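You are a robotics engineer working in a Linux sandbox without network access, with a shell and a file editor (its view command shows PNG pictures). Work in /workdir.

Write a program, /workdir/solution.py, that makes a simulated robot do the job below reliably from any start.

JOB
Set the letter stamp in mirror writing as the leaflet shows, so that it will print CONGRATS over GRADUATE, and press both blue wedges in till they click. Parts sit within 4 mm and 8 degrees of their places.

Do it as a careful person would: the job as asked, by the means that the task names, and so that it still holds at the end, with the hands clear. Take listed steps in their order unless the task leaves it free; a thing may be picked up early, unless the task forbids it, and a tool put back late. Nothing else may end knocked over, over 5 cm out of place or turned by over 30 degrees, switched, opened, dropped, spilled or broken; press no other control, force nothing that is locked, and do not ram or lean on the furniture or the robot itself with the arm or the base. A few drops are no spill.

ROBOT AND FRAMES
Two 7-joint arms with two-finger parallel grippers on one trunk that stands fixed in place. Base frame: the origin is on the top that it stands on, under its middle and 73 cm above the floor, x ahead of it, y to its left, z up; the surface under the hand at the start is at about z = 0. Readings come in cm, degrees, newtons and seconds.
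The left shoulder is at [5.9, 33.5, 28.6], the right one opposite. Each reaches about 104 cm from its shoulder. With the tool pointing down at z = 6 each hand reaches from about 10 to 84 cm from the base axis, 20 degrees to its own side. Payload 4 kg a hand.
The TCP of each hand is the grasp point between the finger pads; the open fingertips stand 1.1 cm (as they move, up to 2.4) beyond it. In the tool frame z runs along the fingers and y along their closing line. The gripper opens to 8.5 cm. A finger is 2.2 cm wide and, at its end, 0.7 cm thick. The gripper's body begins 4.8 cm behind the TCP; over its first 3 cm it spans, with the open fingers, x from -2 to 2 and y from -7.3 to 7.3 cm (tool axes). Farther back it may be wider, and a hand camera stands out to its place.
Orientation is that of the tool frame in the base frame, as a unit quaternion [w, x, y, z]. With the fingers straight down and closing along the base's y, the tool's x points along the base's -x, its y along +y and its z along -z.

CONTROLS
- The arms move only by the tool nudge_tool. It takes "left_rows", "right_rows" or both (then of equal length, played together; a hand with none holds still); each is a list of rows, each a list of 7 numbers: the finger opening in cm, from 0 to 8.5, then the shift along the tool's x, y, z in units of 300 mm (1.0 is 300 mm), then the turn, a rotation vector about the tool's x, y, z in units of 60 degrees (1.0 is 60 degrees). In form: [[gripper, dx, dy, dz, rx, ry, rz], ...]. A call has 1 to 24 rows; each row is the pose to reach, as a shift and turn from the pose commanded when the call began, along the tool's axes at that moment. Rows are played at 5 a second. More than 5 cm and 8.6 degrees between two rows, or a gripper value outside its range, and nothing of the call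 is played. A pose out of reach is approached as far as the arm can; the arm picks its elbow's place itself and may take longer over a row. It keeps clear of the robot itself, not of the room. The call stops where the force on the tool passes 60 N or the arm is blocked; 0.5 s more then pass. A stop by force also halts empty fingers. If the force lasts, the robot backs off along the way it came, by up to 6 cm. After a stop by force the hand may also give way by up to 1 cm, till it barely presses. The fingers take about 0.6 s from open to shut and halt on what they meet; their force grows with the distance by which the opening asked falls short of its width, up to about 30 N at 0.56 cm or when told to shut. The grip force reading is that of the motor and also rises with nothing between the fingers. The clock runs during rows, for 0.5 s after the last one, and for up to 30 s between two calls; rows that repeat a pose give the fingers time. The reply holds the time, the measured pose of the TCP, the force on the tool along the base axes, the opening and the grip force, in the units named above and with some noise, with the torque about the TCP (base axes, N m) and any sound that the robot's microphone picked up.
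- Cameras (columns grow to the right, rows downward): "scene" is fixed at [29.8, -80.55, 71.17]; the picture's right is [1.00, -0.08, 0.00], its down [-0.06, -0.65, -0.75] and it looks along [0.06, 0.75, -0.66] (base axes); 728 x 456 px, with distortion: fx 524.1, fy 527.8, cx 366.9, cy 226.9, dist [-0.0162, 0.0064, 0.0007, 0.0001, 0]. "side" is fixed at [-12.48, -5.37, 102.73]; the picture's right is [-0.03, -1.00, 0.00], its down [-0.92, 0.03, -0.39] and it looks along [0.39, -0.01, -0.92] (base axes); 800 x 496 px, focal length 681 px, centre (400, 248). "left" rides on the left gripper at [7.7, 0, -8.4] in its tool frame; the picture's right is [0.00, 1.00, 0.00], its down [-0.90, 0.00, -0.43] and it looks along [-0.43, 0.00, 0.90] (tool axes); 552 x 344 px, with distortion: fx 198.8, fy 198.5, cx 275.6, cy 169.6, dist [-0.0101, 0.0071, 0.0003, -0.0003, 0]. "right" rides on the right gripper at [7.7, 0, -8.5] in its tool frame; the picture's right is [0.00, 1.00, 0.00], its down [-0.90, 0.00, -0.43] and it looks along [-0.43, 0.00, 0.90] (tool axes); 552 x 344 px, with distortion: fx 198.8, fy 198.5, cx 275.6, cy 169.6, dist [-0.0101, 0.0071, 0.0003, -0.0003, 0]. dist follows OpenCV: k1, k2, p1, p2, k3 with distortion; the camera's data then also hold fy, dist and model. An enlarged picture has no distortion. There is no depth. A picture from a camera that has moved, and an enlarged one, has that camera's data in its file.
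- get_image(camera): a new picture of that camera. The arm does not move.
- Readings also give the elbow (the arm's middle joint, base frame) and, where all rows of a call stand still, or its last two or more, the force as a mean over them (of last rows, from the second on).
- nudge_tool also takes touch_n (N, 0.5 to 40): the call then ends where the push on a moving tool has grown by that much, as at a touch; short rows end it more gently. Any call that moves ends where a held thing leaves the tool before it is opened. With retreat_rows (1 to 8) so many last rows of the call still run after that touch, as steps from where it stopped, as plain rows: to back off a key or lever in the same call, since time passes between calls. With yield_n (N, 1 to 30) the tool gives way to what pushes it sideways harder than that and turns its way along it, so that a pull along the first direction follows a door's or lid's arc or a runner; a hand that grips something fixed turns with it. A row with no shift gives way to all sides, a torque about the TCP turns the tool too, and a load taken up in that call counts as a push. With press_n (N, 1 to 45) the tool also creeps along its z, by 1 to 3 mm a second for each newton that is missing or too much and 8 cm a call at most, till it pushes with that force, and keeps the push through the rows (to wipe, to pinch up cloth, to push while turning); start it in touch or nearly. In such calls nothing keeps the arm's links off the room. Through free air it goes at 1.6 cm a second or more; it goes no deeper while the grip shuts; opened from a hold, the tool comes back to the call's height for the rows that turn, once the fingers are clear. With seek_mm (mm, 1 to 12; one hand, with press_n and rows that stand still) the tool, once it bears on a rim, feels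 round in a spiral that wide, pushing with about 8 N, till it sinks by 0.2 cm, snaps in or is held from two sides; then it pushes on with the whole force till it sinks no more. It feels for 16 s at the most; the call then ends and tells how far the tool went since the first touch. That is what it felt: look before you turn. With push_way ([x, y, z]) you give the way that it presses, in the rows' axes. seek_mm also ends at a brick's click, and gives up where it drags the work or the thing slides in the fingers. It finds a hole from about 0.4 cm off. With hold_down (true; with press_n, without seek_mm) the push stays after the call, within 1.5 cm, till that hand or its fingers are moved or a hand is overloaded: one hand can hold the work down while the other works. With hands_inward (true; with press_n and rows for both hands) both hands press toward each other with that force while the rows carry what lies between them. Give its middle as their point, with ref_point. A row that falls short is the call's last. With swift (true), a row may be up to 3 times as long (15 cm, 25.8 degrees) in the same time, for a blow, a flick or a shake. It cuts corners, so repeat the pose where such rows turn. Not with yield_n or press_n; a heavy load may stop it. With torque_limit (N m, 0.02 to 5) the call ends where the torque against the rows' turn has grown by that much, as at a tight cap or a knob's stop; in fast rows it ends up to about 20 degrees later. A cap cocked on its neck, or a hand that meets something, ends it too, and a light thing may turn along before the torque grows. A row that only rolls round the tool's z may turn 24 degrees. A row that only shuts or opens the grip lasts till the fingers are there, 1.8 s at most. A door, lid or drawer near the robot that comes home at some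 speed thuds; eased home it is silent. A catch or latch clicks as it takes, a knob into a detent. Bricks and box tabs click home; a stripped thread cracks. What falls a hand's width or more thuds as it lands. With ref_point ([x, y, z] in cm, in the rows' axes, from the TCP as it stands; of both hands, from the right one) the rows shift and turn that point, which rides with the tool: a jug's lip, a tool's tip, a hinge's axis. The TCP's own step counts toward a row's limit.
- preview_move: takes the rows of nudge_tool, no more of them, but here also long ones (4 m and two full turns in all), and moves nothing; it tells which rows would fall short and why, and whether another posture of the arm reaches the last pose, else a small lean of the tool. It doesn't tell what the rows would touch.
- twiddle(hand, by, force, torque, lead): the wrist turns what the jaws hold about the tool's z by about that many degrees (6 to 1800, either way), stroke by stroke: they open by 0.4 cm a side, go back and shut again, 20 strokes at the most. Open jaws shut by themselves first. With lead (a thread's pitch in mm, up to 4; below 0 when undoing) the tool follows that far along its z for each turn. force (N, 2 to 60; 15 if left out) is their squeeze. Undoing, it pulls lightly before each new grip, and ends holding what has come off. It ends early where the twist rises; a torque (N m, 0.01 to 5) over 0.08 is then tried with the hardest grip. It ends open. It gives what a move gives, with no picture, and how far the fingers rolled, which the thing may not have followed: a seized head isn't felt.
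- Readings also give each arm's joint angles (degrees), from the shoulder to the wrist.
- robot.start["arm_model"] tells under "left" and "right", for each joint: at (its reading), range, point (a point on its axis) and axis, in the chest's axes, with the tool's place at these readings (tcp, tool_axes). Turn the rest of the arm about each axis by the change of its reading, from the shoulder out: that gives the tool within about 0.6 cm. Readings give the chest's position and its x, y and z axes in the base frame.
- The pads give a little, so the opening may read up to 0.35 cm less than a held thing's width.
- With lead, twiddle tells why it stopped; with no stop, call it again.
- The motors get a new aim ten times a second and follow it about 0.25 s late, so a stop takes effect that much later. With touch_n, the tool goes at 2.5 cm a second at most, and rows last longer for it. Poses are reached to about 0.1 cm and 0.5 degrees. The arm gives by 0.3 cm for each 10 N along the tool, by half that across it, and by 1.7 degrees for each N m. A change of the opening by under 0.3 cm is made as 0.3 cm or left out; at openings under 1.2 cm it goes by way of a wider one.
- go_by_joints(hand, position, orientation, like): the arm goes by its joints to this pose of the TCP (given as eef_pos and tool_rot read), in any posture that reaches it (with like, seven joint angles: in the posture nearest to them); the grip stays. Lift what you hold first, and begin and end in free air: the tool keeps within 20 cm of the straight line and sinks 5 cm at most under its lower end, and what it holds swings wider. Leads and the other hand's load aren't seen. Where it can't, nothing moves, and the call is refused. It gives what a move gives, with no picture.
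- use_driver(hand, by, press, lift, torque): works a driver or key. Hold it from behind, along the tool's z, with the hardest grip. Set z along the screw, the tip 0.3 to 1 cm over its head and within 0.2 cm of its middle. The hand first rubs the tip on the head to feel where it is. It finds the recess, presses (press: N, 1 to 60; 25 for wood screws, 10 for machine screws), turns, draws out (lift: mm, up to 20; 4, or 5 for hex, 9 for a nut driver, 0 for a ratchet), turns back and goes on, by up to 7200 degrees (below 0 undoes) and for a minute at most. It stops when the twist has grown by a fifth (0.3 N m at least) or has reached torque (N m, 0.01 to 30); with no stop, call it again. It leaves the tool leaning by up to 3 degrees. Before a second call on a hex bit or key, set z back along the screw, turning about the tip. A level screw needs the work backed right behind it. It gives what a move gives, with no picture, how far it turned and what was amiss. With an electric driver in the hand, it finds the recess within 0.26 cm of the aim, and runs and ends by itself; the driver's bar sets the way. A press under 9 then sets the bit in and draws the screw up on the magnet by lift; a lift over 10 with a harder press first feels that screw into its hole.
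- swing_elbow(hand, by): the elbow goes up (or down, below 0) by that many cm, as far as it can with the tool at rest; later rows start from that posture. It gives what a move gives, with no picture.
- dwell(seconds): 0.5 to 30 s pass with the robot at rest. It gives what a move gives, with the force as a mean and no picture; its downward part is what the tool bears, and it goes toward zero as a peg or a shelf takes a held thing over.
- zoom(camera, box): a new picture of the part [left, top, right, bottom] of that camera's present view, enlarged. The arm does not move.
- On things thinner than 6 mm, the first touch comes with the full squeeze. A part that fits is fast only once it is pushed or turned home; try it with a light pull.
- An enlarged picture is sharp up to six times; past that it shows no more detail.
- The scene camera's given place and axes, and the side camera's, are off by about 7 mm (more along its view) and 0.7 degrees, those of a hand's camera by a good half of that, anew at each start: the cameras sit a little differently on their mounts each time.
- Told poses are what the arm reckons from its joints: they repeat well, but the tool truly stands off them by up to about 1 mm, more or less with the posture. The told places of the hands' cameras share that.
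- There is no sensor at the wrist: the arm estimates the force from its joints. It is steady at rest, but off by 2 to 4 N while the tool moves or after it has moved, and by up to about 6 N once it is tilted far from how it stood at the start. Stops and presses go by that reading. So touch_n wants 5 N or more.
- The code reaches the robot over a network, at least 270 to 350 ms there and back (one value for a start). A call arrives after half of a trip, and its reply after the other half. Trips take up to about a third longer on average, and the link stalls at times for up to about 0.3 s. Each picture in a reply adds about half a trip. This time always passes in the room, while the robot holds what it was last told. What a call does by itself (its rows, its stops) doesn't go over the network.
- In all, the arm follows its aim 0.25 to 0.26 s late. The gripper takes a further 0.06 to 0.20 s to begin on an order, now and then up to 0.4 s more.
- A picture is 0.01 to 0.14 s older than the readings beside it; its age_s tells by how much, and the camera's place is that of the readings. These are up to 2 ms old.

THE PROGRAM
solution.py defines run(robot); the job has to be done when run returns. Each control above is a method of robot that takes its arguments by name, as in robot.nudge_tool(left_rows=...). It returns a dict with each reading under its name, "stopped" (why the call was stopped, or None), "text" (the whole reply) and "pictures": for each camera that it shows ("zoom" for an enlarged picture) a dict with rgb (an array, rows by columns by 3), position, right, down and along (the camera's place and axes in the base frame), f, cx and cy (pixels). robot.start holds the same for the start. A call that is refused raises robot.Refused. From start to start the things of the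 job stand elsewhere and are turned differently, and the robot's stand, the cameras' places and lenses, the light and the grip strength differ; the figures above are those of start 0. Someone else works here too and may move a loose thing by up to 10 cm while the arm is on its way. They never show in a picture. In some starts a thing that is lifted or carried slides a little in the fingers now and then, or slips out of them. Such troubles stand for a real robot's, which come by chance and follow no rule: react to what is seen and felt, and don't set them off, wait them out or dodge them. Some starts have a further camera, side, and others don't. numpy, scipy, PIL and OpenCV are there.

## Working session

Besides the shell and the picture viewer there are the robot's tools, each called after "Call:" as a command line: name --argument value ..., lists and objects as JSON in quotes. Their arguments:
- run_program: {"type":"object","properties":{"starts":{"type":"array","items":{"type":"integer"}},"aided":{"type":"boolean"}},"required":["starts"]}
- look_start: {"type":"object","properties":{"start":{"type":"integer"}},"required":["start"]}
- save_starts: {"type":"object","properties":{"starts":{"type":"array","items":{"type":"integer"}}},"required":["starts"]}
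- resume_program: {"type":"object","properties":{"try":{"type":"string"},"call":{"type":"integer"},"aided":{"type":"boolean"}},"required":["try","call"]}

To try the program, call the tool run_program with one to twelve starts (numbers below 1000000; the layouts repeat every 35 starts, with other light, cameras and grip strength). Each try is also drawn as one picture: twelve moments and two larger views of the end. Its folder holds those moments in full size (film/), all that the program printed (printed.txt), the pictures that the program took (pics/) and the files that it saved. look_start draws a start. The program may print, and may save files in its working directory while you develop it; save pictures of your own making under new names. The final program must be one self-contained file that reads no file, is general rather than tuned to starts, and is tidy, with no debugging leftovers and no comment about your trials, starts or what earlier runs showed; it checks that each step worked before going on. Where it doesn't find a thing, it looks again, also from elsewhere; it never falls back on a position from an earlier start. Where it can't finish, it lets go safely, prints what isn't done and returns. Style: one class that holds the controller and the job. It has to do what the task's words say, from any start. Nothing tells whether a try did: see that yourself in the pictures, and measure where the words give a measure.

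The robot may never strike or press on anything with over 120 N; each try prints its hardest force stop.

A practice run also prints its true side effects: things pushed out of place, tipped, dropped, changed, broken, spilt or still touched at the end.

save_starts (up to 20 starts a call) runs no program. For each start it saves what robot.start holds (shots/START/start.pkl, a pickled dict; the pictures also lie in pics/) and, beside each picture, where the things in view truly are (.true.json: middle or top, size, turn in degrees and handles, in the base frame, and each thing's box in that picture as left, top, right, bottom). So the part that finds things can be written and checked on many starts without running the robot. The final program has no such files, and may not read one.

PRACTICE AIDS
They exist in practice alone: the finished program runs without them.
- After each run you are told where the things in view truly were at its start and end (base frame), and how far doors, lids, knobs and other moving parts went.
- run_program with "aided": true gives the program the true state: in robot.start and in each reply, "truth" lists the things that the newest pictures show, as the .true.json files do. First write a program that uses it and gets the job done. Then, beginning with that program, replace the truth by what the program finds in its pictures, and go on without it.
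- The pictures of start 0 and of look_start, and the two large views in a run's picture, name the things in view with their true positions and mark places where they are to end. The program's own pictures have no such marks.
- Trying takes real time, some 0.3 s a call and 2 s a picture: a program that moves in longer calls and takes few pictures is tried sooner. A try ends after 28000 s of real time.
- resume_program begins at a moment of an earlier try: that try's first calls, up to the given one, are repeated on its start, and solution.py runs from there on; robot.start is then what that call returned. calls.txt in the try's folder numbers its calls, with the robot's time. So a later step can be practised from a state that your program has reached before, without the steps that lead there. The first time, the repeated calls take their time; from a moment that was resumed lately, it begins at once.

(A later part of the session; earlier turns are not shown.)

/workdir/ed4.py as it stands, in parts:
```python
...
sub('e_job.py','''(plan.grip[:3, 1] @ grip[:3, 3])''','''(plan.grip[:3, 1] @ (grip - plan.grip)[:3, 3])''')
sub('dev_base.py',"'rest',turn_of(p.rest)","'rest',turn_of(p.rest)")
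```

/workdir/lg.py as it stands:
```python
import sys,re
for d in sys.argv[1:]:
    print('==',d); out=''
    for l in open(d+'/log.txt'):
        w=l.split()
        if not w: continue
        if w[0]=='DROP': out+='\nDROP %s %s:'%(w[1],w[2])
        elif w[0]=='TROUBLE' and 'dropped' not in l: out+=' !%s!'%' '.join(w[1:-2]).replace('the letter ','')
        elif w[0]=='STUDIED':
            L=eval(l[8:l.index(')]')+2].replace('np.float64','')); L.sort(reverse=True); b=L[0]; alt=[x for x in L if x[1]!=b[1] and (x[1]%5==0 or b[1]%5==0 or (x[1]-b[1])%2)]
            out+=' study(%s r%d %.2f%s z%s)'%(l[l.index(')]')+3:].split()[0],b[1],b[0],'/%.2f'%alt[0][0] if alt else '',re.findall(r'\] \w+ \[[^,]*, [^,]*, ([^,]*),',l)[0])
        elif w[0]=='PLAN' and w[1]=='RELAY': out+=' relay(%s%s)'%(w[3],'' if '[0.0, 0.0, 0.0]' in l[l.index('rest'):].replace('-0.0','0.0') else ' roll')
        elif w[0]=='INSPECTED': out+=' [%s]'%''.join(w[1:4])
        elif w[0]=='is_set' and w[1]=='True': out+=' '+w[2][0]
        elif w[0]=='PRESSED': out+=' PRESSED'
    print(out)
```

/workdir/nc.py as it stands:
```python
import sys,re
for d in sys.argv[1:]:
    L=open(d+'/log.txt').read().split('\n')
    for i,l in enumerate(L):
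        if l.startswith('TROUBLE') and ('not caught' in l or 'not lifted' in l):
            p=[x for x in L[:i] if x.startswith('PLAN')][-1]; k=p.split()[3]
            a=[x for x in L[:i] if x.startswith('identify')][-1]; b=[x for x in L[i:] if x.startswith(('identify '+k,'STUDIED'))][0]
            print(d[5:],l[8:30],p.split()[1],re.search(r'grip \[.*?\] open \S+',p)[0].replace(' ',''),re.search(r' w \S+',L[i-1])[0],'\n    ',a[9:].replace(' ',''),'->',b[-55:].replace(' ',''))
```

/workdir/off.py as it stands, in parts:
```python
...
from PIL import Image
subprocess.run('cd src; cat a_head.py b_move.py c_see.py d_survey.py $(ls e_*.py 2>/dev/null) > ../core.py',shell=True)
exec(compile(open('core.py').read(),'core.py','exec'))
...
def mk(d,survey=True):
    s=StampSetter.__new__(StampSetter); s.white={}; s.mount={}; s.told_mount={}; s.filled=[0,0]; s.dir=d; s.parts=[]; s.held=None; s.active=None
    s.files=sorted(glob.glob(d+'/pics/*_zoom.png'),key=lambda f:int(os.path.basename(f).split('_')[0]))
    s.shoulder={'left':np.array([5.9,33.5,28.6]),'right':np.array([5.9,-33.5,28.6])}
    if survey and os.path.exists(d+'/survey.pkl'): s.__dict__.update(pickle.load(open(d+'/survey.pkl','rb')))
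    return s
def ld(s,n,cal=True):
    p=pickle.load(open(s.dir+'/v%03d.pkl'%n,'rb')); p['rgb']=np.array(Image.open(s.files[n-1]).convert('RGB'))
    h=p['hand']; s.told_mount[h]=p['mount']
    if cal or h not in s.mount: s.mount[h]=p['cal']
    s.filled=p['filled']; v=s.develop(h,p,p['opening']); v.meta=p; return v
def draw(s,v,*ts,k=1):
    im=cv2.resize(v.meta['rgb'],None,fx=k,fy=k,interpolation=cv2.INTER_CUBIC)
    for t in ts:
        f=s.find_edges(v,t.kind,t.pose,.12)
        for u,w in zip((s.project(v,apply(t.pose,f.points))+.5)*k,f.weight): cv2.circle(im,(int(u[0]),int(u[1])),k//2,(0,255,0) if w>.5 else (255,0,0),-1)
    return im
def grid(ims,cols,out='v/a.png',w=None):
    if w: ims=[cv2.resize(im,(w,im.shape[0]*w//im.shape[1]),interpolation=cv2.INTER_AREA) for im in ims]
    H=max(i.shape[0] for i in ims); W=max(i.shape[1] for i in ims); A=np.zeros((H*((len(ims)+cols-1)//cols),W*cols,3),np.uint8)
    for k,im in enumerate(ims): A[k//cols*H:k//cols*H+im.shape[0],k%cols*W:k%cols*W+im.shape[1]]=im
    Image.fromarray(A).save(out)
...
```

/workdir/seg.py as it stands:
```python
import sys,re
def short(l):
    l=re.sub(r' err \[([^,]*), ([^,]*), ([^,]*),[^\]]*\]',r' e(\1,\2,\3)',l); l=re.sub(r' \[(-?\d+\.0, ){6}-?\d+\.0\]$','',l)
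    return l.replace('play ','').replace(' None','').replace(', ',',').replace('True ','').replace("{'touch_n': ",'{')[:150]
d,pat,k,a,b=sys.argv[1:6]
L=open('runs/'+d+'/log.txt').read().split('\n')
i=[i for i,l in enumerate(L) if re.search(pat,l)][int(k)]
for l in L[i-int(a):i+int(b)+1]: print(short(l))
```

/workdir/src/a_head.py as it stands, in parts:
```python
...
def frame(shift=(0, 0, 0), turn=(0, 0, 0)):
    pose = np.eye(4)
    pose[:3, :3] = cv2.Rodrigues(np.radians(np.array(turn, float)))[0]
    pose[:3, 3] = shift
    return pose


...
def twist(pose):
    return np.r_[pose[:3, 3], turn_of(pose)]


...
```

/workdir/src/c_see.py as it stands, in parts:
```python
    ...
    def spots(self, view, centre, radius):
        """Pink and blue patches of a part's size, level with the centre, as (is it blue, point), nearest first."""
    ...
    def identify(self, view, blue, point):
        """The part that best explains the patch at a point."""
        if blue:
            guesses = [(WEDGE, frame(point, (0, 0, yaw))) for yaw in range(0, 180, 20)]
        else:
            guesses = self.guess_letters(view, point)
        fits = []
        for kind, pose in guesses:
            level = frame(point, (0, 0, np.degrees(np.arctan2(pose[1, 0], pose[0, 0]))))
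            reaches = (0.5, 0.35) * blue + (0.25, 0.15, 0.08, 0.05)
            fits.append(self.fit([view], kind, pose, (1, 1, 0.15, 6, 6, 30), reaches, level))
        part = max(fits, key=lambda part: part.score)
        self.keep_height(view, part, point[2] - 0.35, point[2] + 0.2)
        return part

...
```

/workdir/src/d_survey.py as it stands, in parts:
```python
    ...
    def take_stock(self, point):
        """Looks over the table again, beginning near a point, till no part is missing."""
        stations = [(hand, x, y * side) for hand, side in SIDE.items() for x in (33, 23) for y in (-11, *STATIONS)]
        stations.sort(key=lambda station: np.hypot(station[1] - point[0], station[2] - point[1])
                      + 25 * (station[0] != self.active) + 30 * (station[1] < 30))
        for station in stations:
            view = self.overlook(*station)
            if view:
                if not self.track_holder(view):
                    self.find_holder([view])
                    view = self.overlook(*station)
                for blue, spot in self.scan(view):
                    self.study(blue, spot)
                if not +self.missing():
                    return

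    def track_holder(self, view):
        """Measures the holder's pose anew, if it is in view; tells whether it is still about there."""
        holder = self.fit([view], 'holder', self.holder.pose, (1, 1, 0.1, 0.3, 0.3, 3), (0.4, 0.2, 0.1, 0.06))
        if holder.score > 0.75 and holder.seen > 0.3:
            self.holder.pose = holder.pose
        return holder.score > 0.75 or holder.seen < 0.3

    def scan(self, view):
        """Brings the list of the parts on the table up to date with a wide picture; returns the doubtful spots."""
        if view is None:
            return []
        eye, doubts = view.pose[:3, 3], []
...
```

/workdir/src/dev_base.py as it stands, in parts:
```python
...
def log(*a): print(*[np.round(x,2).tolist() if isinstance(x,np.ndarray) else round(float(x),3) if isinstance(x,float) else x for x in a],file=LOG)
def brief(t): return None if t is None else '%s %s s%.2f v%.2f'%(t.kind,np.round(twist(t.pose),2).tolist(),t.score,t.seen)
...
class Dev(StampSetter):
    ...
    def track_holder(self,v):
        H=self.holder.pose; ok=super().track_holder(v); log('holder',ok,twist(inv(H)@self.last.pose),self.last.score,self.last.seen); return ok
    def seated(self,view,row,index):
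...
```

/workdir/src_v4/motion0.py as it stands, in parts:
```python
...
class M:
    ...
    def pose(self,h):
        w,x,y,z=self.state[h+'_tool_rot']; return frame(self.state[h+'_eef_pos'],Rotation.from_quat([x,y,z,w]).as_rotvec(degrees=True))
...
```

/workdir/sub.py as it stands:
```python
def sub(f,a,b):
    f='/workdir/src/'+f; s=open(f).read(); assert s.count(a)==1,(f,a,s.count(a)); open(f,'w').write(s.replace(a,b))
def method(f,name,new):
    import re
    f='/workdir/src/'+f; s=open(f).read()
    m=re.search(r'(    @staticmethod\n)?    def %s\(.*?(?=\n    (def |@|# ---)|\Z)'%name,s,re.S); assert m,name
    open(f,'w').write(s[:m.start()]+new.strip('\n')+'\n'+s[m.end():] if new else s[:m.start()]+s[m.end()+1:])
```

```bash
cd /workdir && python3 lg.py runs/027_* && python3 nc.py runs/027_*
```

```text
== runs/027_start140
 study(wedge r0 0.96 z0.64) study(wedge r0 0.96 z1.09) C O N G R A T S [8[8,0]] !a wedge was not caught between the fingers! [8[8,0]] study(wedge r0 0.92 z0.69) [8[8,0]] !G did not get to its place! study(G r0 0.89 z1.98) [9[9,0]] G R A D U A T E [17[9,8]] w PRESSED [18[9,9]]
== runs/027_start141
 study(wedge r0 0.95 z0.97) study(wedge r1 0.93 z0.61) C O N G R A T relay(S) S [8[8,0]] w PRESSED G R A relay(D) D U A relay(T) T !E lies otherwise than was seen! study(A r0 0.72 z1.99) [15[9,3]] relay(T) relay(A) relay(U) !U is not where it was seen! study(D r1 0.48 z2.16) [13[9,3]] relay(D roll) !D is not where it was seen! study(D r3 0.47 z2.17) [13[9,3]] relay(D roll) study(D r0 0.93 z1.07) relay(U) D U A T E [17[9,8]] relay(wedge roll) study(wedge r3 0.93 z0.98) [17[9,8]] relay(wedge roll) study(wedge r0 0.96 z1.06) [17[9,8]] w PRESSED [18[9,9]]
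== runs/027_start142
 study(wedge r0 0.93 z0.67) study(wedge r0 1.00 z0.89) C O N G R A T S [8[8,0]] !a wedge lies otherwise than was seen! [8[8,0]] [8[8,0]] !a wedge lies otherwise than was seen! [8[8,0]] [8[8,0]] w PRESSED G R A D U !A did not get to its place! [14[9,5]] study(A r4 0.79 z1.12) relay(A roll) !A was not lifted! [14[9,5]] study(A r4 0.79 z1.12) relay(A roll) study(A r0 0.85 z0.99) A T E [17[9,8]] relay(wedge) [17[9,8]] w PRESSED [18[9,9]]
== runs/027_start143
 study(wedge r0 0.97 z0.71) study(wedge r0 0.94 z0.74) C O N G R A T S [8[8,0]] G relay(R) R A D U A T E [17[9,8]] w PRESSED [18[9,9]]
== runs/027_start145
 study(wedge r0 0.94 z1.16) study(wedge r0 0.93 z1.11) C O N G R A T S [8[8,0]] w PRESSED relay(G) G relay(R) R A D U !A is not where it was seen! [14[9,5]] A relay(T) T E [17[9,8]] [18[9,9]]
== runs/027_start146
 study(wedge r0 0.94 z0.92) study(wedge r0 1.00 z0.91) C O N G R A T S [8[8,0]] w PRESSED G relay(R) R A D U A relay(T) study(T r0 0.89 z1.1) T E [17[9,8]] [18[9,9]]
== runs/027_start147
 study(wedge r0 0.98 z1.08) study(wedge r0 0.97 z1.08) C O N G R A T S [8[8,0]] w PRESSED relay(G) G R A D U A T E [17[9,8]] w PRESSED [18[9,9]]
== runs/027_start148
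 study(wedge r0 0.94 z0.68) study(wedge r0 0.95 z1.07) C O N G R A T S [8[8,0]] w PRESSED G R A D U A T E [17[9,8]] w PRESSED [18[9,9]]
== runs/027_start149
 study(wedge r0 0.97 z1.15) study(wedge r0 0.93 z1.17) relay(C) C O N G R A T S [8[8,0]] w PRESSED G R A D U A T E [17[9,8]] w PRESSED [18[9,9]]
== runs/027_start150
 study(wedge r0 0.95 z1.07) study(wedge r0 0.96 z1.08) C O N G R A T S [8[8,0]] G R A D U A T E [17[9,8]] w PRESSED [18[9,9]]
== runs/027_start151
 study(wedge r0 0.98 z1.03) study(wedge r0 0.99 z1.04) C O N G R A T S [8[8,0]] w PRESSED G R A D !U does not go into its slot! [13[9,4]] U A T E [17[9,8]] w PRESSED [18[9,9]]
== runs/027_start164
 study(wedge r0 0.89 z0.89) study(wedge r1 1.00 z0.63) C O N G R A !T is not where it was seen! [6[6,0]] T S [8[8,0]] w PRESSED relay(G) G R A D U A relay(T) T E [17[9,8]] relay(wedge roll) study(wedge r1 0.97 z0.99) [17[9,8]] relay(wedge roll) study(wedge r0 0.97 z0.92) [17[9,8]] w PRESSED [18[9,9]]
027_start140 a wedge was not caught direct grip[-0.5,0.0,2.53,0.0,-0.0,180.0]open3.3  w 0.0 
     wedge[14.76,-21.2,0.65,0.05,0.02,-16.82]s0.87v1.00 -> [16.31,-13.71,0.67,1.51,-0.94,159.32]s0.95v1.00
027_start142 the letter A was not l RELAY grip[0.0,-2.47,0.9,58.11,58.11,-75.73]open2.7  w 0.0 
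     A[42.04,16.27,1.01,19.99,3.53,144.27]s0.36v1.00 -> .82,14.66,1.12,-49.85,91.4,-93.66]s0.79v1.0021s
```

```bash
cd /workdir && grep -n "^holder" runs/027_start141/log.txt | awk -F'[][,]' '{if (($2>0.1||$2<-0.1||$3>0.1||$3<-0.1)) print}' | cut -c1-120; grep -n "^PLAN RELAY\|^TROUBLE\|^STOCK\|^FILL" runs/027_start141/log.txt | cut -c1-170 | tail -42
```

```text
524:holder True [-0.05, -0.24, 0.06, 0.18, -0.11, -0.11] 0.819 0.704
547:holder True [0.76, 0.0, 0.02, 0.11, -0.13, -0.01] 1.0 0.734
467:FILL 1 A t 577.4
490:FILL 1 D t 604.6
495:PLAN RELAY right D [37.39, 36.32, 0.99, -0.26, -0.17, 88.98] s0.83 v1.00 cost 3.644 grip [0.0, 0.09, 2.39, -27.41, -27.41, -86.94] open 2.7 slack 0 rest [0.0, 0.0, 0.
511:FILL 1 D t 653.9
534:FILL 1 U t 678.9
566:FILL 1 A t 708.3
589:FILL 1 T t 738.1
590:PLAN RELAY right T [8.38, -25.2, 0.65, 0.58, 0.59, -90.73] s0.95 v0.96 cost 1.942 grip [0.0, 1.8, 1.99, -42.89, 42.89, 82.39] open 2.7 slack 0 rest [0.0, 0.0, 0.0] 9.
606:FILL 1 T t 769.8
629:FILL 1 E t 796.9
634:TROUBLE the letter E lies otherwise than was seen t 801.6
677:STOCK {'D': 1}
742:STOCKED {'D': 1} AAETUw
743:FILL 1 D t 948.4
744:PLAN RELAY right T [26.87, 6.38, 1.94, -0.22, -0.11, -90.44] s0.89 v1.00 cost 1.161 grip [-0.45, 0.0, 2.53, 0.0, -0.0, 0.0] open 3.3 slack 0 rest [0.0, 0.0, 0.0] 13.8
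759:FILL 1 D t 978.1
760:PLAN RELAY right A [26.91, 4.55, 1.95, -0.14, -0.13, -91.71] s0.68 v1.00 cost 1.145 grip [-0.45, 0.0, 2.53, 0.0, -0.0, 0.0] open 3.3 slack 0 rest [0.0, 0.0, 0.0] 13.7
775:FILL 1 D t 1005.2
776:PLAN RELAY right U [26.9, 2.74, 1.96, -0.18, -0.13, -91.37] s0.83 v1.00 cost 0.69 grip [-0.0, 0.0, 2.53, 0.0, -0.0, 0.0] open 3.3 slack 0 rest [0.0, 0.0, 0.0] 14.9s
779:TROUBLE the letter U is not where it was seen t 1017.0
817:STOCK {}
821:STOCKED {} ADETUw
822:FILL 1 D t 1060.3
823:PLAN RELAY right D [26.78, 0.82, 2.16, -70.23, 69.51, 67.74] s0.48 v0.94 cost 1.303 grip [-2.73, -0.0, 0.99, -83.11, -0.0, 159.66] open 3.3 slack 0 rest [0.0, 20.0, 0
826:TROUBLE the letter D is not where it was seen t 1068.5
864:STOCK {}
868:STOCKED {} ADETUw
869:FILL 1 D t 1113.6
870:PLAN RELAY right D [26.76, 0.84, 2.17, -67.31, -69.59, -70.5] s0.47 v0.94 cost 1.189 grip [2.77, 0.0, 1.19, -0.0, 65.0, 0.0] open 3.3 slack 0 rest [15.69, 0.0, 179.32
894:FILL 1 D t 1159.5
895:PLAN RELAY right U [26.7, 3.3, 1.98, -0.31, 0.3, -90.2] s0.93 v1.00 cost 0.678 grip [0.0, 0.0, 2.53, -0.0, -0.0, -90.0] open 2.7 slack 0 rest [0.0, 0.0, 0.0] 19.5s
910:FILL 1 D t 1194.2
933:FILL 1 U t 1218.6
956:FILL 1 A t 1242.9
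979:FILL 1 T t 1265.8
1003:FILL 1 E t 1290.0
1029:FILL 1 wedge t 1331.6
1052:PLAN RELAY left wedge [39.16, 30.3, 0.61, 15.51, 90.0, -15.43] s0.93 v1.00 cost 7.46 grip [-2.47, -1.35, -0.0, 75.73, -58.11, -58.11] open 2.34 slack 0 rest [0.0, 90
1076:FILL 1 wedge t 1380.9
1101:PLAN RELAY right wedge [30.88, 21.02, 0.98, -34.68, -83.81, -35.71] s0.93 v1.00 cost 1.194 grip [2.47, 0.0, 0.9, -0.0, 75.0, 0.0] open 3.3 slack 0 rest [31.26, 0.0, 
1125:FILL 1 wedge t 1449.5
1169:FILL 1 press t 1486.2
```

```bash
cd /workdir && python3 seg.py 027_start141 'FILL 1 D t 604' 0 0 75
```

```text
FILL 1 D t 604.6
left 19 t 615.8 at [22.21,57.95,25.04] e(0.21,0.04,-0.04) F [0.5,0.1,-2.4] w 2.96 
PARKED  left 615.8 [-49.0,2.0,8.0,115.0,-0.0,62.0,61.0] [22.21,57.95,25.04]
PREVIEW right hand would fall short: row 12,13,14,15,16,17,18,19,20 (row 12: the arm would meet the other arm; short by 1.4 cm and 0.0 degrees; anothe
INFEASIBLE right 3.598 [0.0,0.09,2.39,-27.41,27.41,86.94]
PLAN RELAY right D [37.39,36.32,0.99,-0.26,-0.17,88.98] s0.83 v1.00 cost 3.644 grip [0.0,0.09,2.39,-27.41,-27.41,-86.94] open 2.7 slack 0 rest [0.0,0.
right 37 t 627.5 at [34.32,36.34,8.0] e(-0.24,-0.04,0.02) F [1.5,-1.1,-0.6] w 2.68 
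view 107 right f 952.6
identify D [37.6,36.53,0.69,-0.25,-0.86,89.79] s0.91 v1.00
right 2 t 630.7 at [36.46,36.48,4.72] e(-0.13,-0.02,0.07) F [1.6,-0.3,-1.7] w 2.68 {10}
right 4 t 632.5 at [37.65,36.44,3.09] e(-0.14,-0.07,0.09) F [1.7,-0.5,0.0] w 2.68 {10}
right 2 t 634.1 at [37.62,36.45,3.12] e(-0.14,-0.06,0.04) F [1.7,-0.5,0.3] w 1.8 
right 4 t 638.2 at [34.4,36.48,7.64] e(-0.16,-0.01,0.04) F [1.5,-0.2,-3.1] w 1.8 
right 37 t 647.3 at [31.07,21.0,6.98] e(0.12,-0.05,-0.06) F [0.4,-2.4,-1.3] w 1.8 
right 2 t 649.0 at [31.03,21.01,4.66] e(0.11,-0.03,-0.0) F [-1.4,-2.8,0.9] w 1.8 {10}
right 7 False t 651.1 at [30.99,21.1,3.53] e(-0.46,-0.06,-0.66) F [-1.1,-2.3,2.7] w 1.8 stopped in row 7 (right hand): the force on the tool changed b
right 2 t 652.5 at [30.99,21.1,3.52] e(0.01,0.0,0.01) F [-1.0,-2.0,2.1] w 2.68 
right 3 t 653.9 at [33.27,18.77,8.13] e(0.01,0.03,-0.13) F [-0.9,-1.8,-0.9] w 2.68 
view 108 right f 954.0
identify D [30.91,21.1,1.09,0.22,-1.18,-135.12] s0.84 v1.00
DONE D 53.95
FILL 1 D t 653.9
PLAN direct right D [30.91,21.1,1.09,0.22,-1.18,-135.12] s0.84 v1.00 cost 0.051 grip [-0.3,0.0,2.53,0.0,-0.0,0.0] open 3.3 slack 0 rest [0.0,0.0,0.0] 
right 16 t 659.5 at [31.07,21.38,8.08] e(-0.01,0.03,0.04) F [1.6,-1.6,-0.2] w 3.28 
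view 109 right f 968.2
identify D [30.83,21.06,1.01,0.13,0.34,-135.38] s0.96 v1.00
right 2 t 662.2 at [31.06,21.24,5.54] e(0.01,0.02,-0.0) F [0.5,-1.7,-0.1] w 3.28 {10}
right 4 t 663.8 at [31.08,21.23,3.55] e(0.01,0.05,-0.01) F [1.2,-1.7,1.0] w 3.28 {10}
right 2 t 665.2 at [31.07,21.24,3.6] e(0.01,0.03,-0.06) F [1.2,-1.5,1.3] w 2.4 
right 3 t 666.7 at [31.07,21.13,8.04] e(-0.05,0.1,-0.0) F [-0.2,-0.6,-2.4] w 2.4 
right 6 t 668.7 at [26.97,2.0,7.21] e(-0.03,-0.13,-0.07) F [1.0,-0.5,-1.5] w 2.4 
view 110 right f 1107.0
grip D [-0.21,-0.04,-0.0,-0.04,-0.3,0.35] tight 0.767 loose 0.775 [-0.1,-0.1,-0.02,-0.18,-0.35,0.02]
view 111 right f 199.3
holder [-0.05,-0.24,0.06,0.18,-0.11,-0.11] 0.819 0.704
right 1 t 671.2 at [26.91,2.29,6.24] e(-0.02,0.02,0.07) F [1.4,-1.2,-1.7] w 2.4 
right 1 t 672.3 at [26.88,2.3,5.41] e(-0.01,-0.01,-0.0) F [1.2,-0.8,-0.1] w 2.4 
right 8 False t 674.7 at [26.96,2.27,4.48] e(-0.04,0.07,-0.55) F [1.6,-1.4,1.3] w 2.4 stopped in row 8 (right hand): the force on the tool changed by 
right 3 t 676.1 at [26.95,1.86,4.55] e(-0.0,-0.01,0.03) F [1.9,-0.4,-0.6] w 2.4 
right 2 t 677.5 at [26.94,1.85,4.56] e(-0.01,-0.02,0.02) F [2.0,-0.2,-0.2] w 2.96 
right 3 t 678.9 at [26.9,1.83,9.11] e(-0.01,-0.05,-0.03) F [0.8,-0.5,-1.0] w 2.96 
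view 112 right f 1165.9
is_set D [0.11,-0.04,0.46] 0.914
DONE D 28.824
FILL 1 U t 678.9
PLAN direct right U [19.05,3.69,0.87,0.63,0.45,-73.19] s0.87 v1.00 cost 0.065 grip [-0.3,0.0,2.53,0.0,-0.0,0.0] open 3.3 slack 0 rest [0.0,0.0,0.0] 0.
right 3 t 681.6 at [18.87,3.94,7.94] e(0.08,-0.07,-0.03) F [0.9,-1.0,-0.3] w 3.28 
view 113 right f 969.9
identify U [18.94,2.94,0.99,-0.5,0.15,-73.09] s0.97 v1.00
right 2 t 684.3 at [18.88,3.23,5.57] e(-0.02,-0.01,-0.05) F [0.4,-0.6,0.1] w 3.28 {10}
right 4 t 685.9 at [18.87,3.22,3.48] e(-0.02,-0.0,0.04) F [0.1,-2.5,0.3] w 3.28 {10}
right 2 t 687.3 at [18.87,3.22,3.51] e(-0.02,-0.0,0.01) F [-0.1,-2.4,0.8] w 2.4 
right 3 t 688.7 at [18.89,3.26,8.06] e(-0.0,-0.01,-0.04) F [0.2,0.0,-0.3] w 2.4 
right 3 t 690.2 at [26.88,3.88,7.07] e(0.02,0.02,0.02) F [-0.6,-0.5,-0.5] w 2.4 
view 114 right f 1107.0
grip U [-0.09,-0.04,-0.0,0.07,-0.23,-0.05] tight 0.776 loose 0.783 [0.04,-0.15,0.04,0.22,-0.38,0.09]
view 115 right f 199.3
holder [0.76,0.0,0.02,0.11,-0.13,-0.01] 1.0 0.734
right 1 t 692.9 at [26.88,3.4,6.3] e(-0.06,-0.01,-0.03) F [1.2,-0.7,-0.9] w 2.4 
right 1 t 693.9 at [26.87,3.62,5.76] e(0.17,-0.03,-0.39) F [-0.5,-1.1,8.2] w 2.4 
right 1 t 695.1 at [26.88,3.6,5.75] e(0.25,-0.03,-0.61) F [-0.2,0.0,12.4] w 2.4 
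right 8 False t 696.6 at [26.85,3.37,4.95] e(0.02,-0.06,-1.29) F [0.8,-0.2,0.0] w 2.4 stopped in row 3 (right hand): the force on the tool changed by 
right 2 t 697.8 at [26.92,2.93,7.13] e(-0.07,0.02,-0.04) F [1.8,-0.5,-1.0] w 2.4 
view 116 right f 1106.2
grip U [0.02,0.0,0.0,-0.27,-0.09,0.81] tight 0.764 loose 0.763 [0.08,-0.07,0.06,-1.31,-0.27,0.28]
view 117 right f 199.3
holder [0.02,0.01,-0.03,0.06,-0.04,-0.05] 1.0 0.785
right 1 t 700.4 at [26.94,3.87,6.18] e(0.06,0.05,0.06) F [-0.6,-1.4,-0.3] w 2.4 
right 1 t 701.4 at [26.94,3.74,5.35] e(-0.07,0.05,-0.01) F [-0.5,-1.4,0.3] w 2.4 
right 8 False t 703.9 at [27.0,3.78,4.41] e(-0.02,0.11,-0.55) F [0.7,-2.0,0.1] w 2.4 stopped in row 8 (right hand): the force on the tool changed by a
right 4 t 705.5 at [26.96,2.99,4.5] e(-0.02,-0.02,0.01) F [2.2,-0.7,-0.9] w 2.4 
right 2 t 706.9 at [26.92,3.03,4.48] e(0.02,-0.06,0.03) F [1.0,-0.4,-0.7] w 2.96 
right 3 t 708.3 at [26.9,3.02,9.05] e(0.03,-0.04,-0.04) F [0.8,-0.9,-0.9] w 2.96 
view 118 right f 1164.0
is_set U [0.07,-0.01,-0.51] 0.899
DONE U 39.303
```

```bash
cd /workdir && cat > t1.py <<'E'
exec(open('off.py').read())
s=mk('runs/027_start141'); ims=[]
for n in (107,108,111,112):
    v=ld(s,n)
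    if n==111: im=draw(s,v,SimpleNamespace(kind='holder',pose=v.meta['holder']),k=2)
    else: im=v.meta['rgb']
    ims.append(im)
grid(ims,2,w=800)
E
python3 t1.py; grep -n "^identify\|^PLAN" runs/027_start141/log.txt | sed -n '20,200p' | awk '{print $1,$2,$3,$4,$5,$6,$7}' | paste - - | cut -c1-130 | tail -24
```

```text
391:PLAN direct left wedge [16.94, -24.69, 0.97,	394:identify wedge [16.88, -24.72, 0.89, -0.19, 0.97,
422:PLAN direct left G [31.33, -19.91, 0.78,	425:identify G [31.35, -19.72, 0.96, 0.08, 0.99,
445:PLAN direct left R [26.89, -20.91, 0.78,	448:identify R [26.96, -20.72, 0.96, 0.5, 0.18,
468:PLAN direct left A [15.65, -13.65, 0.81,	471:identify A [15.78, -13.51, 1.0, 0.3, 0.8,
495:PLAN RELAY right D [37.39, 36.32, 0.99,	498:identify D [37.6, 36.53, 0.69, -0.25, -0.86,
509:identify D [30.91, 21.1, 1.09, 0.22, -1.18,	512:PLAN direct right D [30.91, 21.1, 1.09,
515:identify D [30.83, 21.06, 1.01, 0.13, 0.34,	535:PLAN direct right U [19.05, 3.69, 0.87,
538:identify U [18.94, 2.94, 0.99, -0.5, 0.15,	567:PLAN direct right A [38.6, 23.31, 0.78,
570:identify A [38.66, 22.85, 0.89, 11.21, 3.88,	590:PLAN RELAY right T [8.38, -25.2, 0.65,
593:identify T [8.45, -25.22, 0.76, 0.19, 0.02,	604:identify T [30.83, -14.97, 1.06, -0.98, -0.9,
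607:PLAN direct right T [30.83, -14.97, 1.06,	610:identify T [30.85, -14.97, 1.06, -0.9, -0.48,
630:PLAN direct right E [37.44, 17.81, 0.95,	633:identify E [37.26, 16.97, 1.03, 0.11, -0.22,
744:PLAN RELAY right T [26.87, 6.38, 1.94,	757:identify T [36.91, -11.93, 1.05, -0.87, 0.01,
760:PLAN RELAY right A [26.91, 4.55, 1.95,	773:identify A [27.9, -14.99, 1.1, -0.89, -0.04,
776:PLAN RELAY right U [26.9, 2.74, 1.96,	823:PLAN RELAY right D [26.78, 0.82, 2.16,
870:PLAN RELAY right D [26.76, 0.84, 2.17,	895:PLAN RELAY right U [26.7, 3.3, 1.98,
908:identify U [21.98, 17.96, 1.09, 0.24, -0.02,	911:PLAN direct right D [30.81, 21.02, 1.07,
914:identify D [30.82, 21.03, 1.03, 0.37, -0.02,	934:PLAN direct right U [21.98, 17.96, 1.09,
937:identify U [21.98, 17.93, 1.06, -0.39, -0.07,	957:PLAN direct right A [27.9, -14.99, 1.1,
960:identify A [27.88, -15.0, 1.07, -0.95, 0.07,	980:PLAN direct right T [36.91, -11.93, 1.05,
983:identify T [36.82, -11.94, 1.07, -1.04, -0.36,	1006:PLAN direct left E [37.26, 16.97, 1.03,
1009:identify E [37.18, 17.01, 0.99, 0.25, 0.7,	1052:PLAN RELAY left wedge [39.16, 30.3, 0.61,
1101:PLAN RELAY right wedge [30.88, 21.02, 0.98,	1148:PLAN direct right wedge [36.88, 17.56, 1.06,
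1151:identify wedge [36.87, 17.46, 0.92, -1.25, 1.33,	
```

View /workdir/v/a.png

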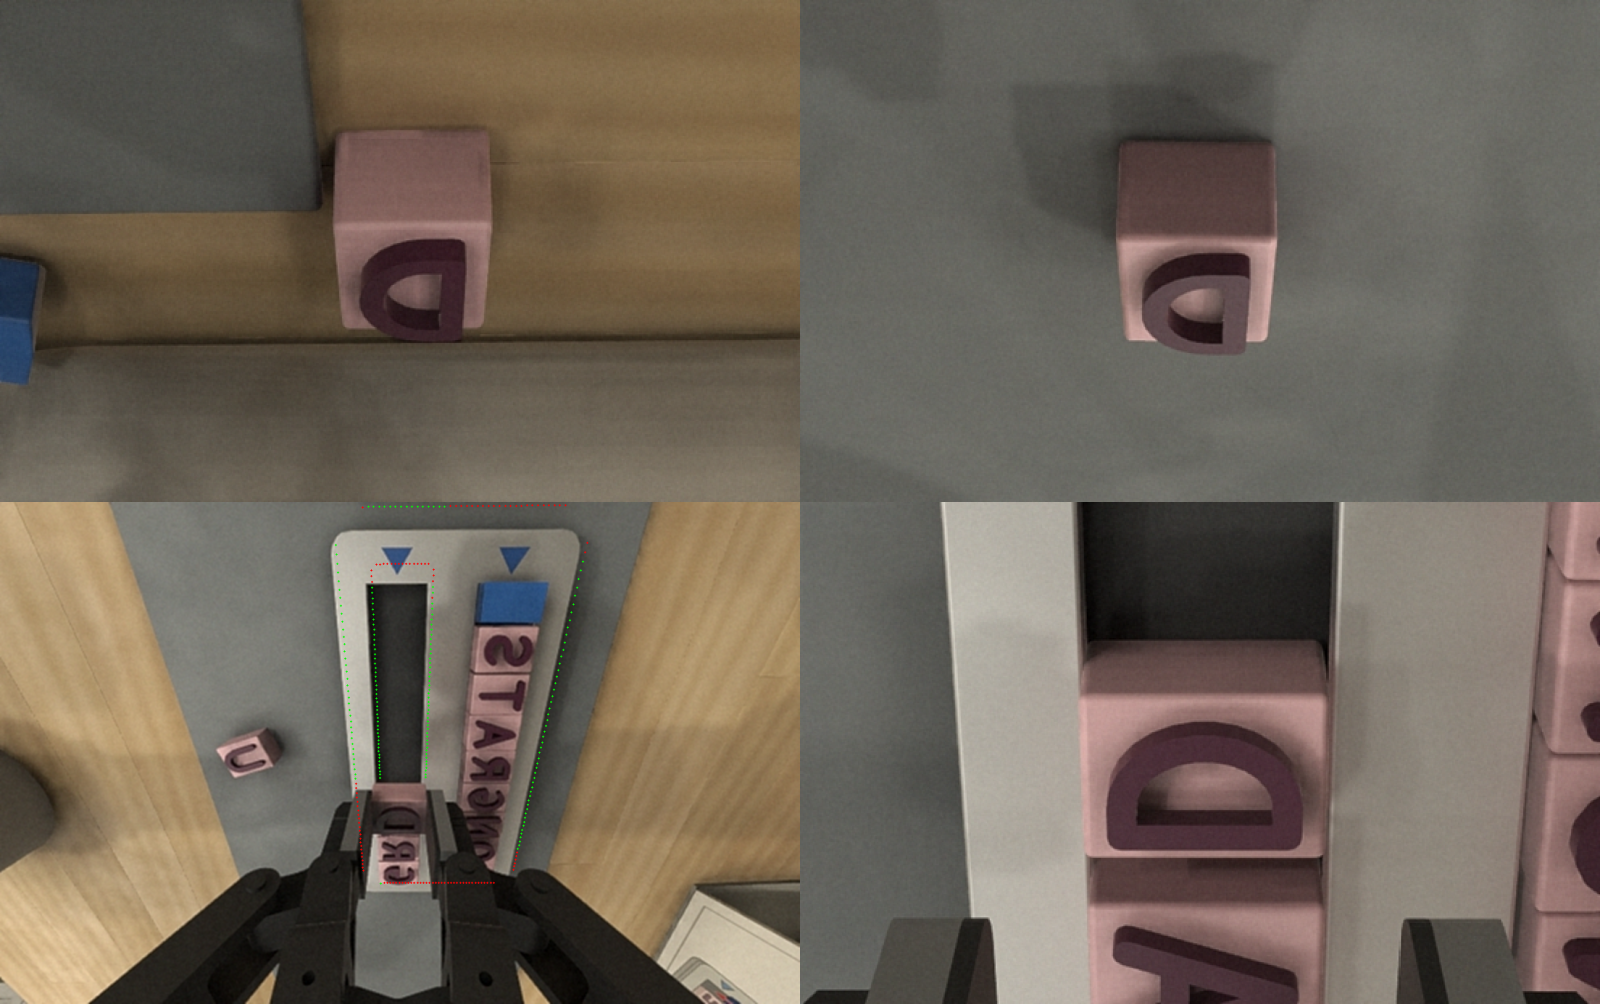

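```bash
cd /workdir && grep -h "^holder" runs/02[0247]_*/log.txt | awk '{s=$(NF-1); v=$NF; if (v>0.3) printf "%.2f\n", int(s*20)/20}' | sort | uniq -c; grep "^holder" runs/02[0247]_*/log.txt | awk '$(NF-1)<0.9 && $NF>0.3' | cut -c6-120; python3 seg.py 027_start142 'TROUBLE a wedge lies' 0 5 0; python3 seg.py 027_start142 'TROUBLE a wedge lies' 1 5 0;  python3 seg.py 027_start142 'TROUBLE a wedge lies' 1 0 45 | grep "PLAN\|ident"; python3 seg.py 027_start151 'TROUBLE the letter U' 0 62 0 | grep -v "^view\|right 1 t\|left 1 t"
```

```text
      1 0.70
      4 0.75
     12 0.80
     26 0.85
     86 0.90
    197 0.95
    790 1.00
020_start15/log.txt:holder True [-0.07, 0.01, 0.1, -0.02, -0.1, 0.05] 0.842 0.615
020_start15/log.txt:holder True [-0.04, 0.01, -0.03, -0.05, -0.07, -0.07] 0.887 0.605
020_start15/log.txt:holder True [0.03, -0.0, -0.02, -0.02, 0.04, -0.01] 0.837 0.574
020_start15/log.txt:holder True [0.08, -0.02, -0.04, 0.12, 0.02, 0.09] 0.897 0.541
020_start16/log.txt:holder True [0.07, -0.0, 0.05, 0.18, 0.06, 0.03] 0.893 0.691
020_start16/log.txt:holder False [-0.09, 0.03, 0.03, -0.01, -0.09, -0.08] 0.701 0.686
020_start16/log.txt:holder True [-0.18, -0.0, -0.02, 0.02, 0.04, 0.08] 0.835 0.626
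020_start16/log.txt:holder True [-0.02, 0.04, 0.01, -0.13, 0.02, -0.01] 0.898 0.565
020_start17/log.txt:holder True [0.01, 0.0, 0.03, 0.01, 0.18, 0.19] 0.899 0.711
020_start17/log.txt:holder True [0.19, 0.01, 0.02, 0.11, 0.2, 0.09] 0.831 0.545
020_start18/log.txt:holder True [0.11, 0.05, 0.02, -0.04, 0.18, -0.07] 0.895 0.625
020_start18/log.txt:holder True [0.12, -0.01, 0.01, 0.03, 0.27, 0.18] 0.875 0.605
020_start18/log.txt:holder True [0.06, 0.14, -0.01, 0.05, 0.16, 0.02] 0.867 0.587
020_start18/log.txt:holder True [0.03, 0.05, -0.0, -0.05, 0.05, 0.1] 0.898 0.565
020_start19/log.txt:holder True [0.05, 0.02, 0.04, -0.05, 0.03, 0.15] 0.857 0.689
020_start19/log.txt:holder True [-0.01, -0.05, -0.02, 0.06, 0.27, 0.09] 0.774 0.684
020_start21/log.txt:holder True [0.02, 0.04, -0.14, 0.15, 0.04, 0.02] 0.869 1.0
020_start21/log.txt:holder True [0.0, 0.03, 0.01, 0.05, 0.14, 0.01] 0.89 0.579
020_start21/log.txt:holder True [0.02, -0.02, -0.02, -0.02, 0.02, -0.04] 0.88 0.565
020_start22/log.txt:holder True [0.01, 0.06, -0.03, -0.02, 0.06, 0.05] 0.879 0.589
020_start22/log.txt:holder True [0.08, -0.0, 0.01, 0.02, 0.11, 0.05] 0.788 0.6
020_start22/log.txt:holder True [0.0, 0.05, 0.01, -0.01, 0.09, 0.07] 0.898 0.555
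020_start23/log.txt:holder True [0.03, 0.01, -0.0, 0.01, 0.07, 0.26] 0.899 0.725
022_start29/log.txt:holder True [0.05, 0.09, -0.01, 0.04, -0.1, 0.04] 0.872 0.502
022_start34/log.txt:holder True [-0.01, -0.04, -0.05, 0.02, -0.26, -0.02] 0.886 1.0
022_start34/log.txt:holder True [0.03, -0.04, -0.02, -0.09, -0.21, -0.0] 0.849 1.0
022_start34/log.txt:holder True [-0.02, 0.01, 0.0, -0.04, -0.06, -0.01] 0.849 1.0
022_start34/log.txt:holder True [-0.01, 0.0, -0.03, -0.08, -0.01, 0.09] 0.854 1.0
022_start34/log.txt:holder True [0.0, 0.01, 0.01, 0.0, -0.04, -0.01] 0.854 1.0
022_start58/log.txt:holder True [-0.04, -0.07, -0.03, 0.05, 0.03, 0.0] 0.852 0.796
022_start58/log.txt:holder True [0.08, 0.1, 0.03, 0.14, 0.03, 0.18] 0.88 1.0
022_start58/log.txt:holder True [-0.02, -0.08, -0.07, 0.1, -0.07, 0.02] 0.843 0.796
024_start117/log.txt:holder True [0.08, 0.05, 0.12, 0.11, -0.77, -0.07] 0.843 0.574
024_start61/log.txt:holder True [0.05, -0.02, -0.02, -0.1, -0.11, -0.07] 0.872 1.0
024_start90/log.txt:holder True [-0.02, 0.04, -0.0, -0.0, -0.0, 0.1] 0.815 0.388
024_start90/log.txt:holder True [-0.02, 0.05, -0.0, -0.0, -0.0, 0.06] 0.818 0.368
027_start141/log.txt:holder True [-0.05, -0.24, 0.06, 0.18, -0.11, -0.11] 0.819 0.704
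027_start141/log.txt:holder True [0.08, -0.05, 0.09, 0.16, 0.05, -0.07] 0.89 1.0
027_start141/log.txt:holder True [-0.09, 0.05, 0.01, -0.07, -0.01, 0.03] 0.868 1.0
027_start141/log.txt:holder True [0.02, -0.09, 0.05, 0.09, -0.02, -0.0] 0.794 0.808
027_start141/log.txt:holder True [-0.03, 0.01, -0.09, 0.11, -0.08, -0.02] 0.833 1.0
027_start141/log.txt:holder True [0.05, -0.03, 0.09, 0.08, 0.06, -0.05] 0.794 1.0
027_start143/log.txt:holder True [-0.01, -0.04, 0.01, 0.02, -0.16, -0.09] 0.898 0.56
INSPECTED 8 [8,0] []
PLAN direct left wedge [14.2,-20.84,0.67,-0.23,-0.32,93.97] s0.93 v1.00 cost 0.53 grip [-0.12,0.0,2.65,0.0,12.0,0.0] open 3.3 slack 0 rest [0.0,0.0,0.
left 11 t 561.5 at [14.04,-20.1,7.68] e(0.06,0.07,0.15) F [0.0,0.1,0.0] w 3.29 
view 102 left f 987.8
identify wedge [14.19,-20.64,0.65,15.46,-15.21,92.57] s1.00 v1.00
TROUBLE a wedge lies otherwise than was seen t 561.5
INSPECTED 8 [8,0] []
PLAN direct left wedge [14.19,-20.64,0.65,15.46,-15.21,92.57] s1.00 v1.00 cost 2.031 grip [0.24,0.0,2.65,0.0,24.0,0.0] open 3.3 slack 0 rest [0.0,0.0,
left 12 t 578.7 at [14.15,-20.99,7.69] e(0.05,0.0,0.04) F [0.4,1.5,1.3] w 3.29 
view 107 left f 995.8
identify wedge [14.2,-20.85,0.65,1.57,-1.25,93.89] s0.99 v1.00
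TROUBLE a wedge lies otherwise than was seen t 578.7
PLAN direct left wedge [14.2,-20.85,0.65,1.57,-1.25,93.89] s0.99 v1.00 cost 0.602 grip [-0.5,0.0,2.53,0.0,-0.0,180.0] open 3.3 slack 0 rest [0.0,0.0,0
identify wedge [14.2,-20.81,0.65,1.71,-1.09,93.87] s1.00 v1.00
FILL 1 U t 606.5
PLAN direct right U [43.87,10.17,0.75,-5.82,8.35,-51.38] s0.82 v0.97 cost 0.115 grip [-0.3,0.0,2.53,0.0,-0.0,0.0] open 3.3 slack 0 rest [0.0,0.0,0.0] 
right 29 t 615.6 at [44.81,10.53,7.73] e(-0.0,-0.09,0.05) F [-0.5,-2.8,-0.7] w 3.28 
identify U [43.82,10.14,0.92,-4.27,8.59,-49.83] s0.97 v1.00
right 2 t 618.4 at [44.29,10.44,5.41] e(0.08,-0.02,0.02) F [-0.3,-2.2,0.0] w 3.28 {10}
right 4 t 620.0 at [43.98,10.44,3.4] e(0.07,-0.0,0.06) F [0.7,-0.8,-0.3] w 3.28 {10}
right 2 t 621.7 at [43.98,10.44,3.49] e(0.08,-0.01,-0.03) F [0.7,-0.6,0.6] w 2.4 
right 3 t 623.1 at [44.65,10.45,8.0] e(0.12,-0.07,-0.03) F [-1.7,-0.9,-1.4] w 2.4 
right 7 t 625.4 at [32.28,3.72,7.16] e(0.04,-0.11,-0.09) F [-1.5,-0.9,0.6] w 2.4 
grip U [-0.29,-0.09,-0.01,-0.07,-0.64,0.94] tight 0.709 loose 0.738 [0.05,-0.03,-0.42,-0.21,-0.14,0.01]
holder [0.0,-0.06,0.03,0.06,-0.19,0.05] 1.0 0.751
right 8 False t 633.6 at [32.38,3.85,4.83] e(0.05,-0.14,-0.86) F [1.0,-1.1,0.3] w 2.4 stopped in row 6 (right hand): the force on the tool changed by 
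right 2 t 634.8 at [32.48,3.36,7.14] e(0.0,0.07,-0.05) F [-1.0,0.3,0.8] w 2.4 
grip U [0.02,-0.01,-0.01,-0.07,-0.58,-0.3] tight 0.693 loose 0.725 [0.33,0.06,-0.3,0.05,0.33,-0.73]
holder [0.01,0.0,-0.0,0.07,-0.08,-0.03] 1.0 0.772
right 8 False t 640.9 at [32.41,4.14,4.82] e(0.0,-0.01,-0.89) F [-1.6,-0.8,1.9] w 2.4 stopped in row 6 (right hand): the force on the tool changed by 
right 2 t 642.1 at [32.5,3.29,7.09] e(-0.06,0.08,0.0) F [-1.3,-1.4,-0.2] w 2.4 
grip U [0.01,-0.0,-0.01,-0.12,-0.11,-0.18] tight 0.717 loose 0.753 [0.27,0.05,-0.3,-0.05,1.05,-0.52]
holder [-0.01,0.01,0.0,0.08,-0.05,-0.03] 1.0 0.772
right 8 False t 649.1 at [32.43,4.17,4.83] e(0.03,-0.01,-0.89) F [-0.3,-3.9,-0.3] w 2.4 stopped in row 6 (right hand): the force on the tool changed b
right 2 t 650.4 at [32.52,3.31,7.12] e(-0.06,0.1,-0.01) F [0.3,-1.6,-2.4] w 2.4 
grip U [0.01,-0.0,-0.01,-0.06,-0.2,-0.41] tight 0.68 loose 0.741 [0.26,0.07,-0.31,0.34,1.38,-0.35]
holder [-0.01,0.04,0.0,0.07,0.0,-0.01] 1.0 0.775
right 8 False t 657.6 at [32.4,4.19,4.85] e(0.07,0.07,-0.93) F [-0.3,-0.5,0.8] w 2.4 stopped in row 7 (right hand): the force on the tool changed by a
right 2 t 658.9 at [32.55,3.31,7.14] e(-0.06,0.09,-0.02) F [-0.3,-2.2,1.0] w 2.4 
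grip U [0.01,0.01,-0.01,-0.08,0.11,0.09] tight 0.703 loose 0.732 [0.28,0.04,-0.3,-0.47,1.29,-0.38]
holder [0.01,-0.0,-0.02,0.0,0.04,0.0] 1.0 0.779
right 8 False t 664.3 at [32.63,4.15,5.42] e(0.01,0.06,-1.49) F [-0.4,-1.4,0.4] w 2.4 stopped in row 4 (right hand): the force on the tool changed by 
grip U [0.01,-0.01,-0.01,-0.12,-0.14,-0.08] tight 0.69 loose 0.715 [0.23,0.07,-0.24,-0.13,0.92,-0.19]
holder [-0.0,-0.01,0.01,0.03,-0.03,-0.0] 1.0 0.772
right 8 False t 671.5 at [32.34,4.22,4.84] e(0.06,0.05,-0.89) F [0.5,-2.2,1.5] w 2.4 stopped in row 6 (right hand): the force on the tool changed by a
right 2 t 672.7 at [32.33,3.35,7.13] e(-0.03,-0.11,0.0) F [0.7,-2.7,-1.3] w 2.4 
TROUBLE the letter U does not go into its slot t 672.7
```

```bash
cd /workdir && cat > p.py <<'E'
from sub import *
method('d_survey.py','track_holder','''
    def track_holder(self, view):
        """Measures the holder's pose anew, if it is in view; tells whether it is still about there."""
        shifts = (0, 0.7, -0.7, 1.4, -1.4)
        fits = [self.fit([view], 'holder', self.holder.pose @ frame((x, 0, 0)), (1, 1, 0.1, 0.3, 0.3, 3),
                         (0.4, 0.2, 0.1, 0.06)) for x in shifts]
        holder = fits[np.argmax([fit.score - 0.06 * (x != 0) for fit, x in zip(fits, shifts)])]
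        if holder.score > 0.75 and holder.seen > 0.3:
            self.holder.pose = holder.pose
        return holder.score > 0.75 or holder.seen < 0.3
''')
sub('c_see.py','''        part = max(fits, key=lambda part: part.score)
        self.keep_height''','''        part = max(fits, key=lambda part: part.score + 0.4 * part.pose[2, 2])
        self.keep_height''')
sub('dev_base.py',"H=self.holder.pose; ok=super().track_holder(v); log('holder',ok,twist(inv(H)@self.last.pose),self.last.score,self.last.seen); return ok",
 "H=self.holder.pose; ok=super().track_holder(v); b=self.fits[-5]; log('holder',ok,twist(inv(H)@self.holder.pose),'all',[round(float(f.score),2) for f in self.fits[-5:]],b.score,b.seen); return ok")
E
python3 p.py && cat > t8.py <<'E'
exec(open('off.py').read())
import re
from multiprocessing import Pool
cv2.setNumThreads(1)
s=mk('runs/027_start142'); v=ld(s,102); print(brief(s.identify(v,True,[x for x in s.spots(v,np.r_[14.2,-20.8,1],6) if x[0]][0][1])))
jobs=[]
for d in sorted(glob.glob('runs/02[0247]_*')):
    k=0
    for l in open(d+'/log.txt'):
        if l.startswith('view'): n=int(l.split()[1])
        if l.startswith('holder'):
            w=l.split(); k+=1
            if float(w[-2])<0.93 or float(w[-1])<0.45 or k%6==0: jobs.append((d,n,float(w[-2]),float(w[-1])))
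def one(j):
    d,n,sc,seen=j; s=mk(d); v=ld(s,n); H=v.meta['holder']; s.holder=SimpleNamespace(pose=H)
    fs=[]; f0=s.fit
    def fit(*a,**k): fs.append(f0(*a,**k)); return fs[-1]
    s.fit=fit; t=time.time(); ok=s.track_holder(v)
    xs=[twist(inv(fs[0].pose)@f.pose)[0] for f in fs]
    other=max([f.score for f,x in zip(fs,xs) if abs(x)>0.25],default=0)
    return d[5:],n,sc,seen,ok,twist(inv(H)@s.holder.pose)[:2],round(float(other-fs[0].score),2),time.time()-t
with Pool(2) as P: R=P.map(one,jobs)
print(len(R),np.mean([r[-1] for r in R]))
for r in R:
    if r[6]>0.02 or abs(r[5][0])>0.3 or not r[4]: print(*r[:-1])
E
time OMP_NUM_THREADS=1 OPENBLAS_NUM_THREADS=1 python3 t8.py
```

```text
wedge [14.17, -20.51, 0.65, 24.19, -22.47, 91.53] s1.00 v1.00
405 0.09883720021188995
020_start16 112 0.701 0.686 False [0. 0.] -0.05
022_start32 103 1.0 0.432 False [0. 0.] -0.05
024_start90 199 0.815 0.388 True [-0.02  0.04] 0.03
024_start90 219 0.818 0.368 True [-0.02  0.05] 0.03
027_start141 111 0.819 0.704 True [ 0.71 -0.25] 0.17
027_start145 107 1.0 0.547 True [-0.38 -0.01] -0.05
027_start147 137 1.0 0.409 True [-0.02 -0.02] 0.03
real	0m26.357s
user	0m47.506s
sys	0m1.540s
```

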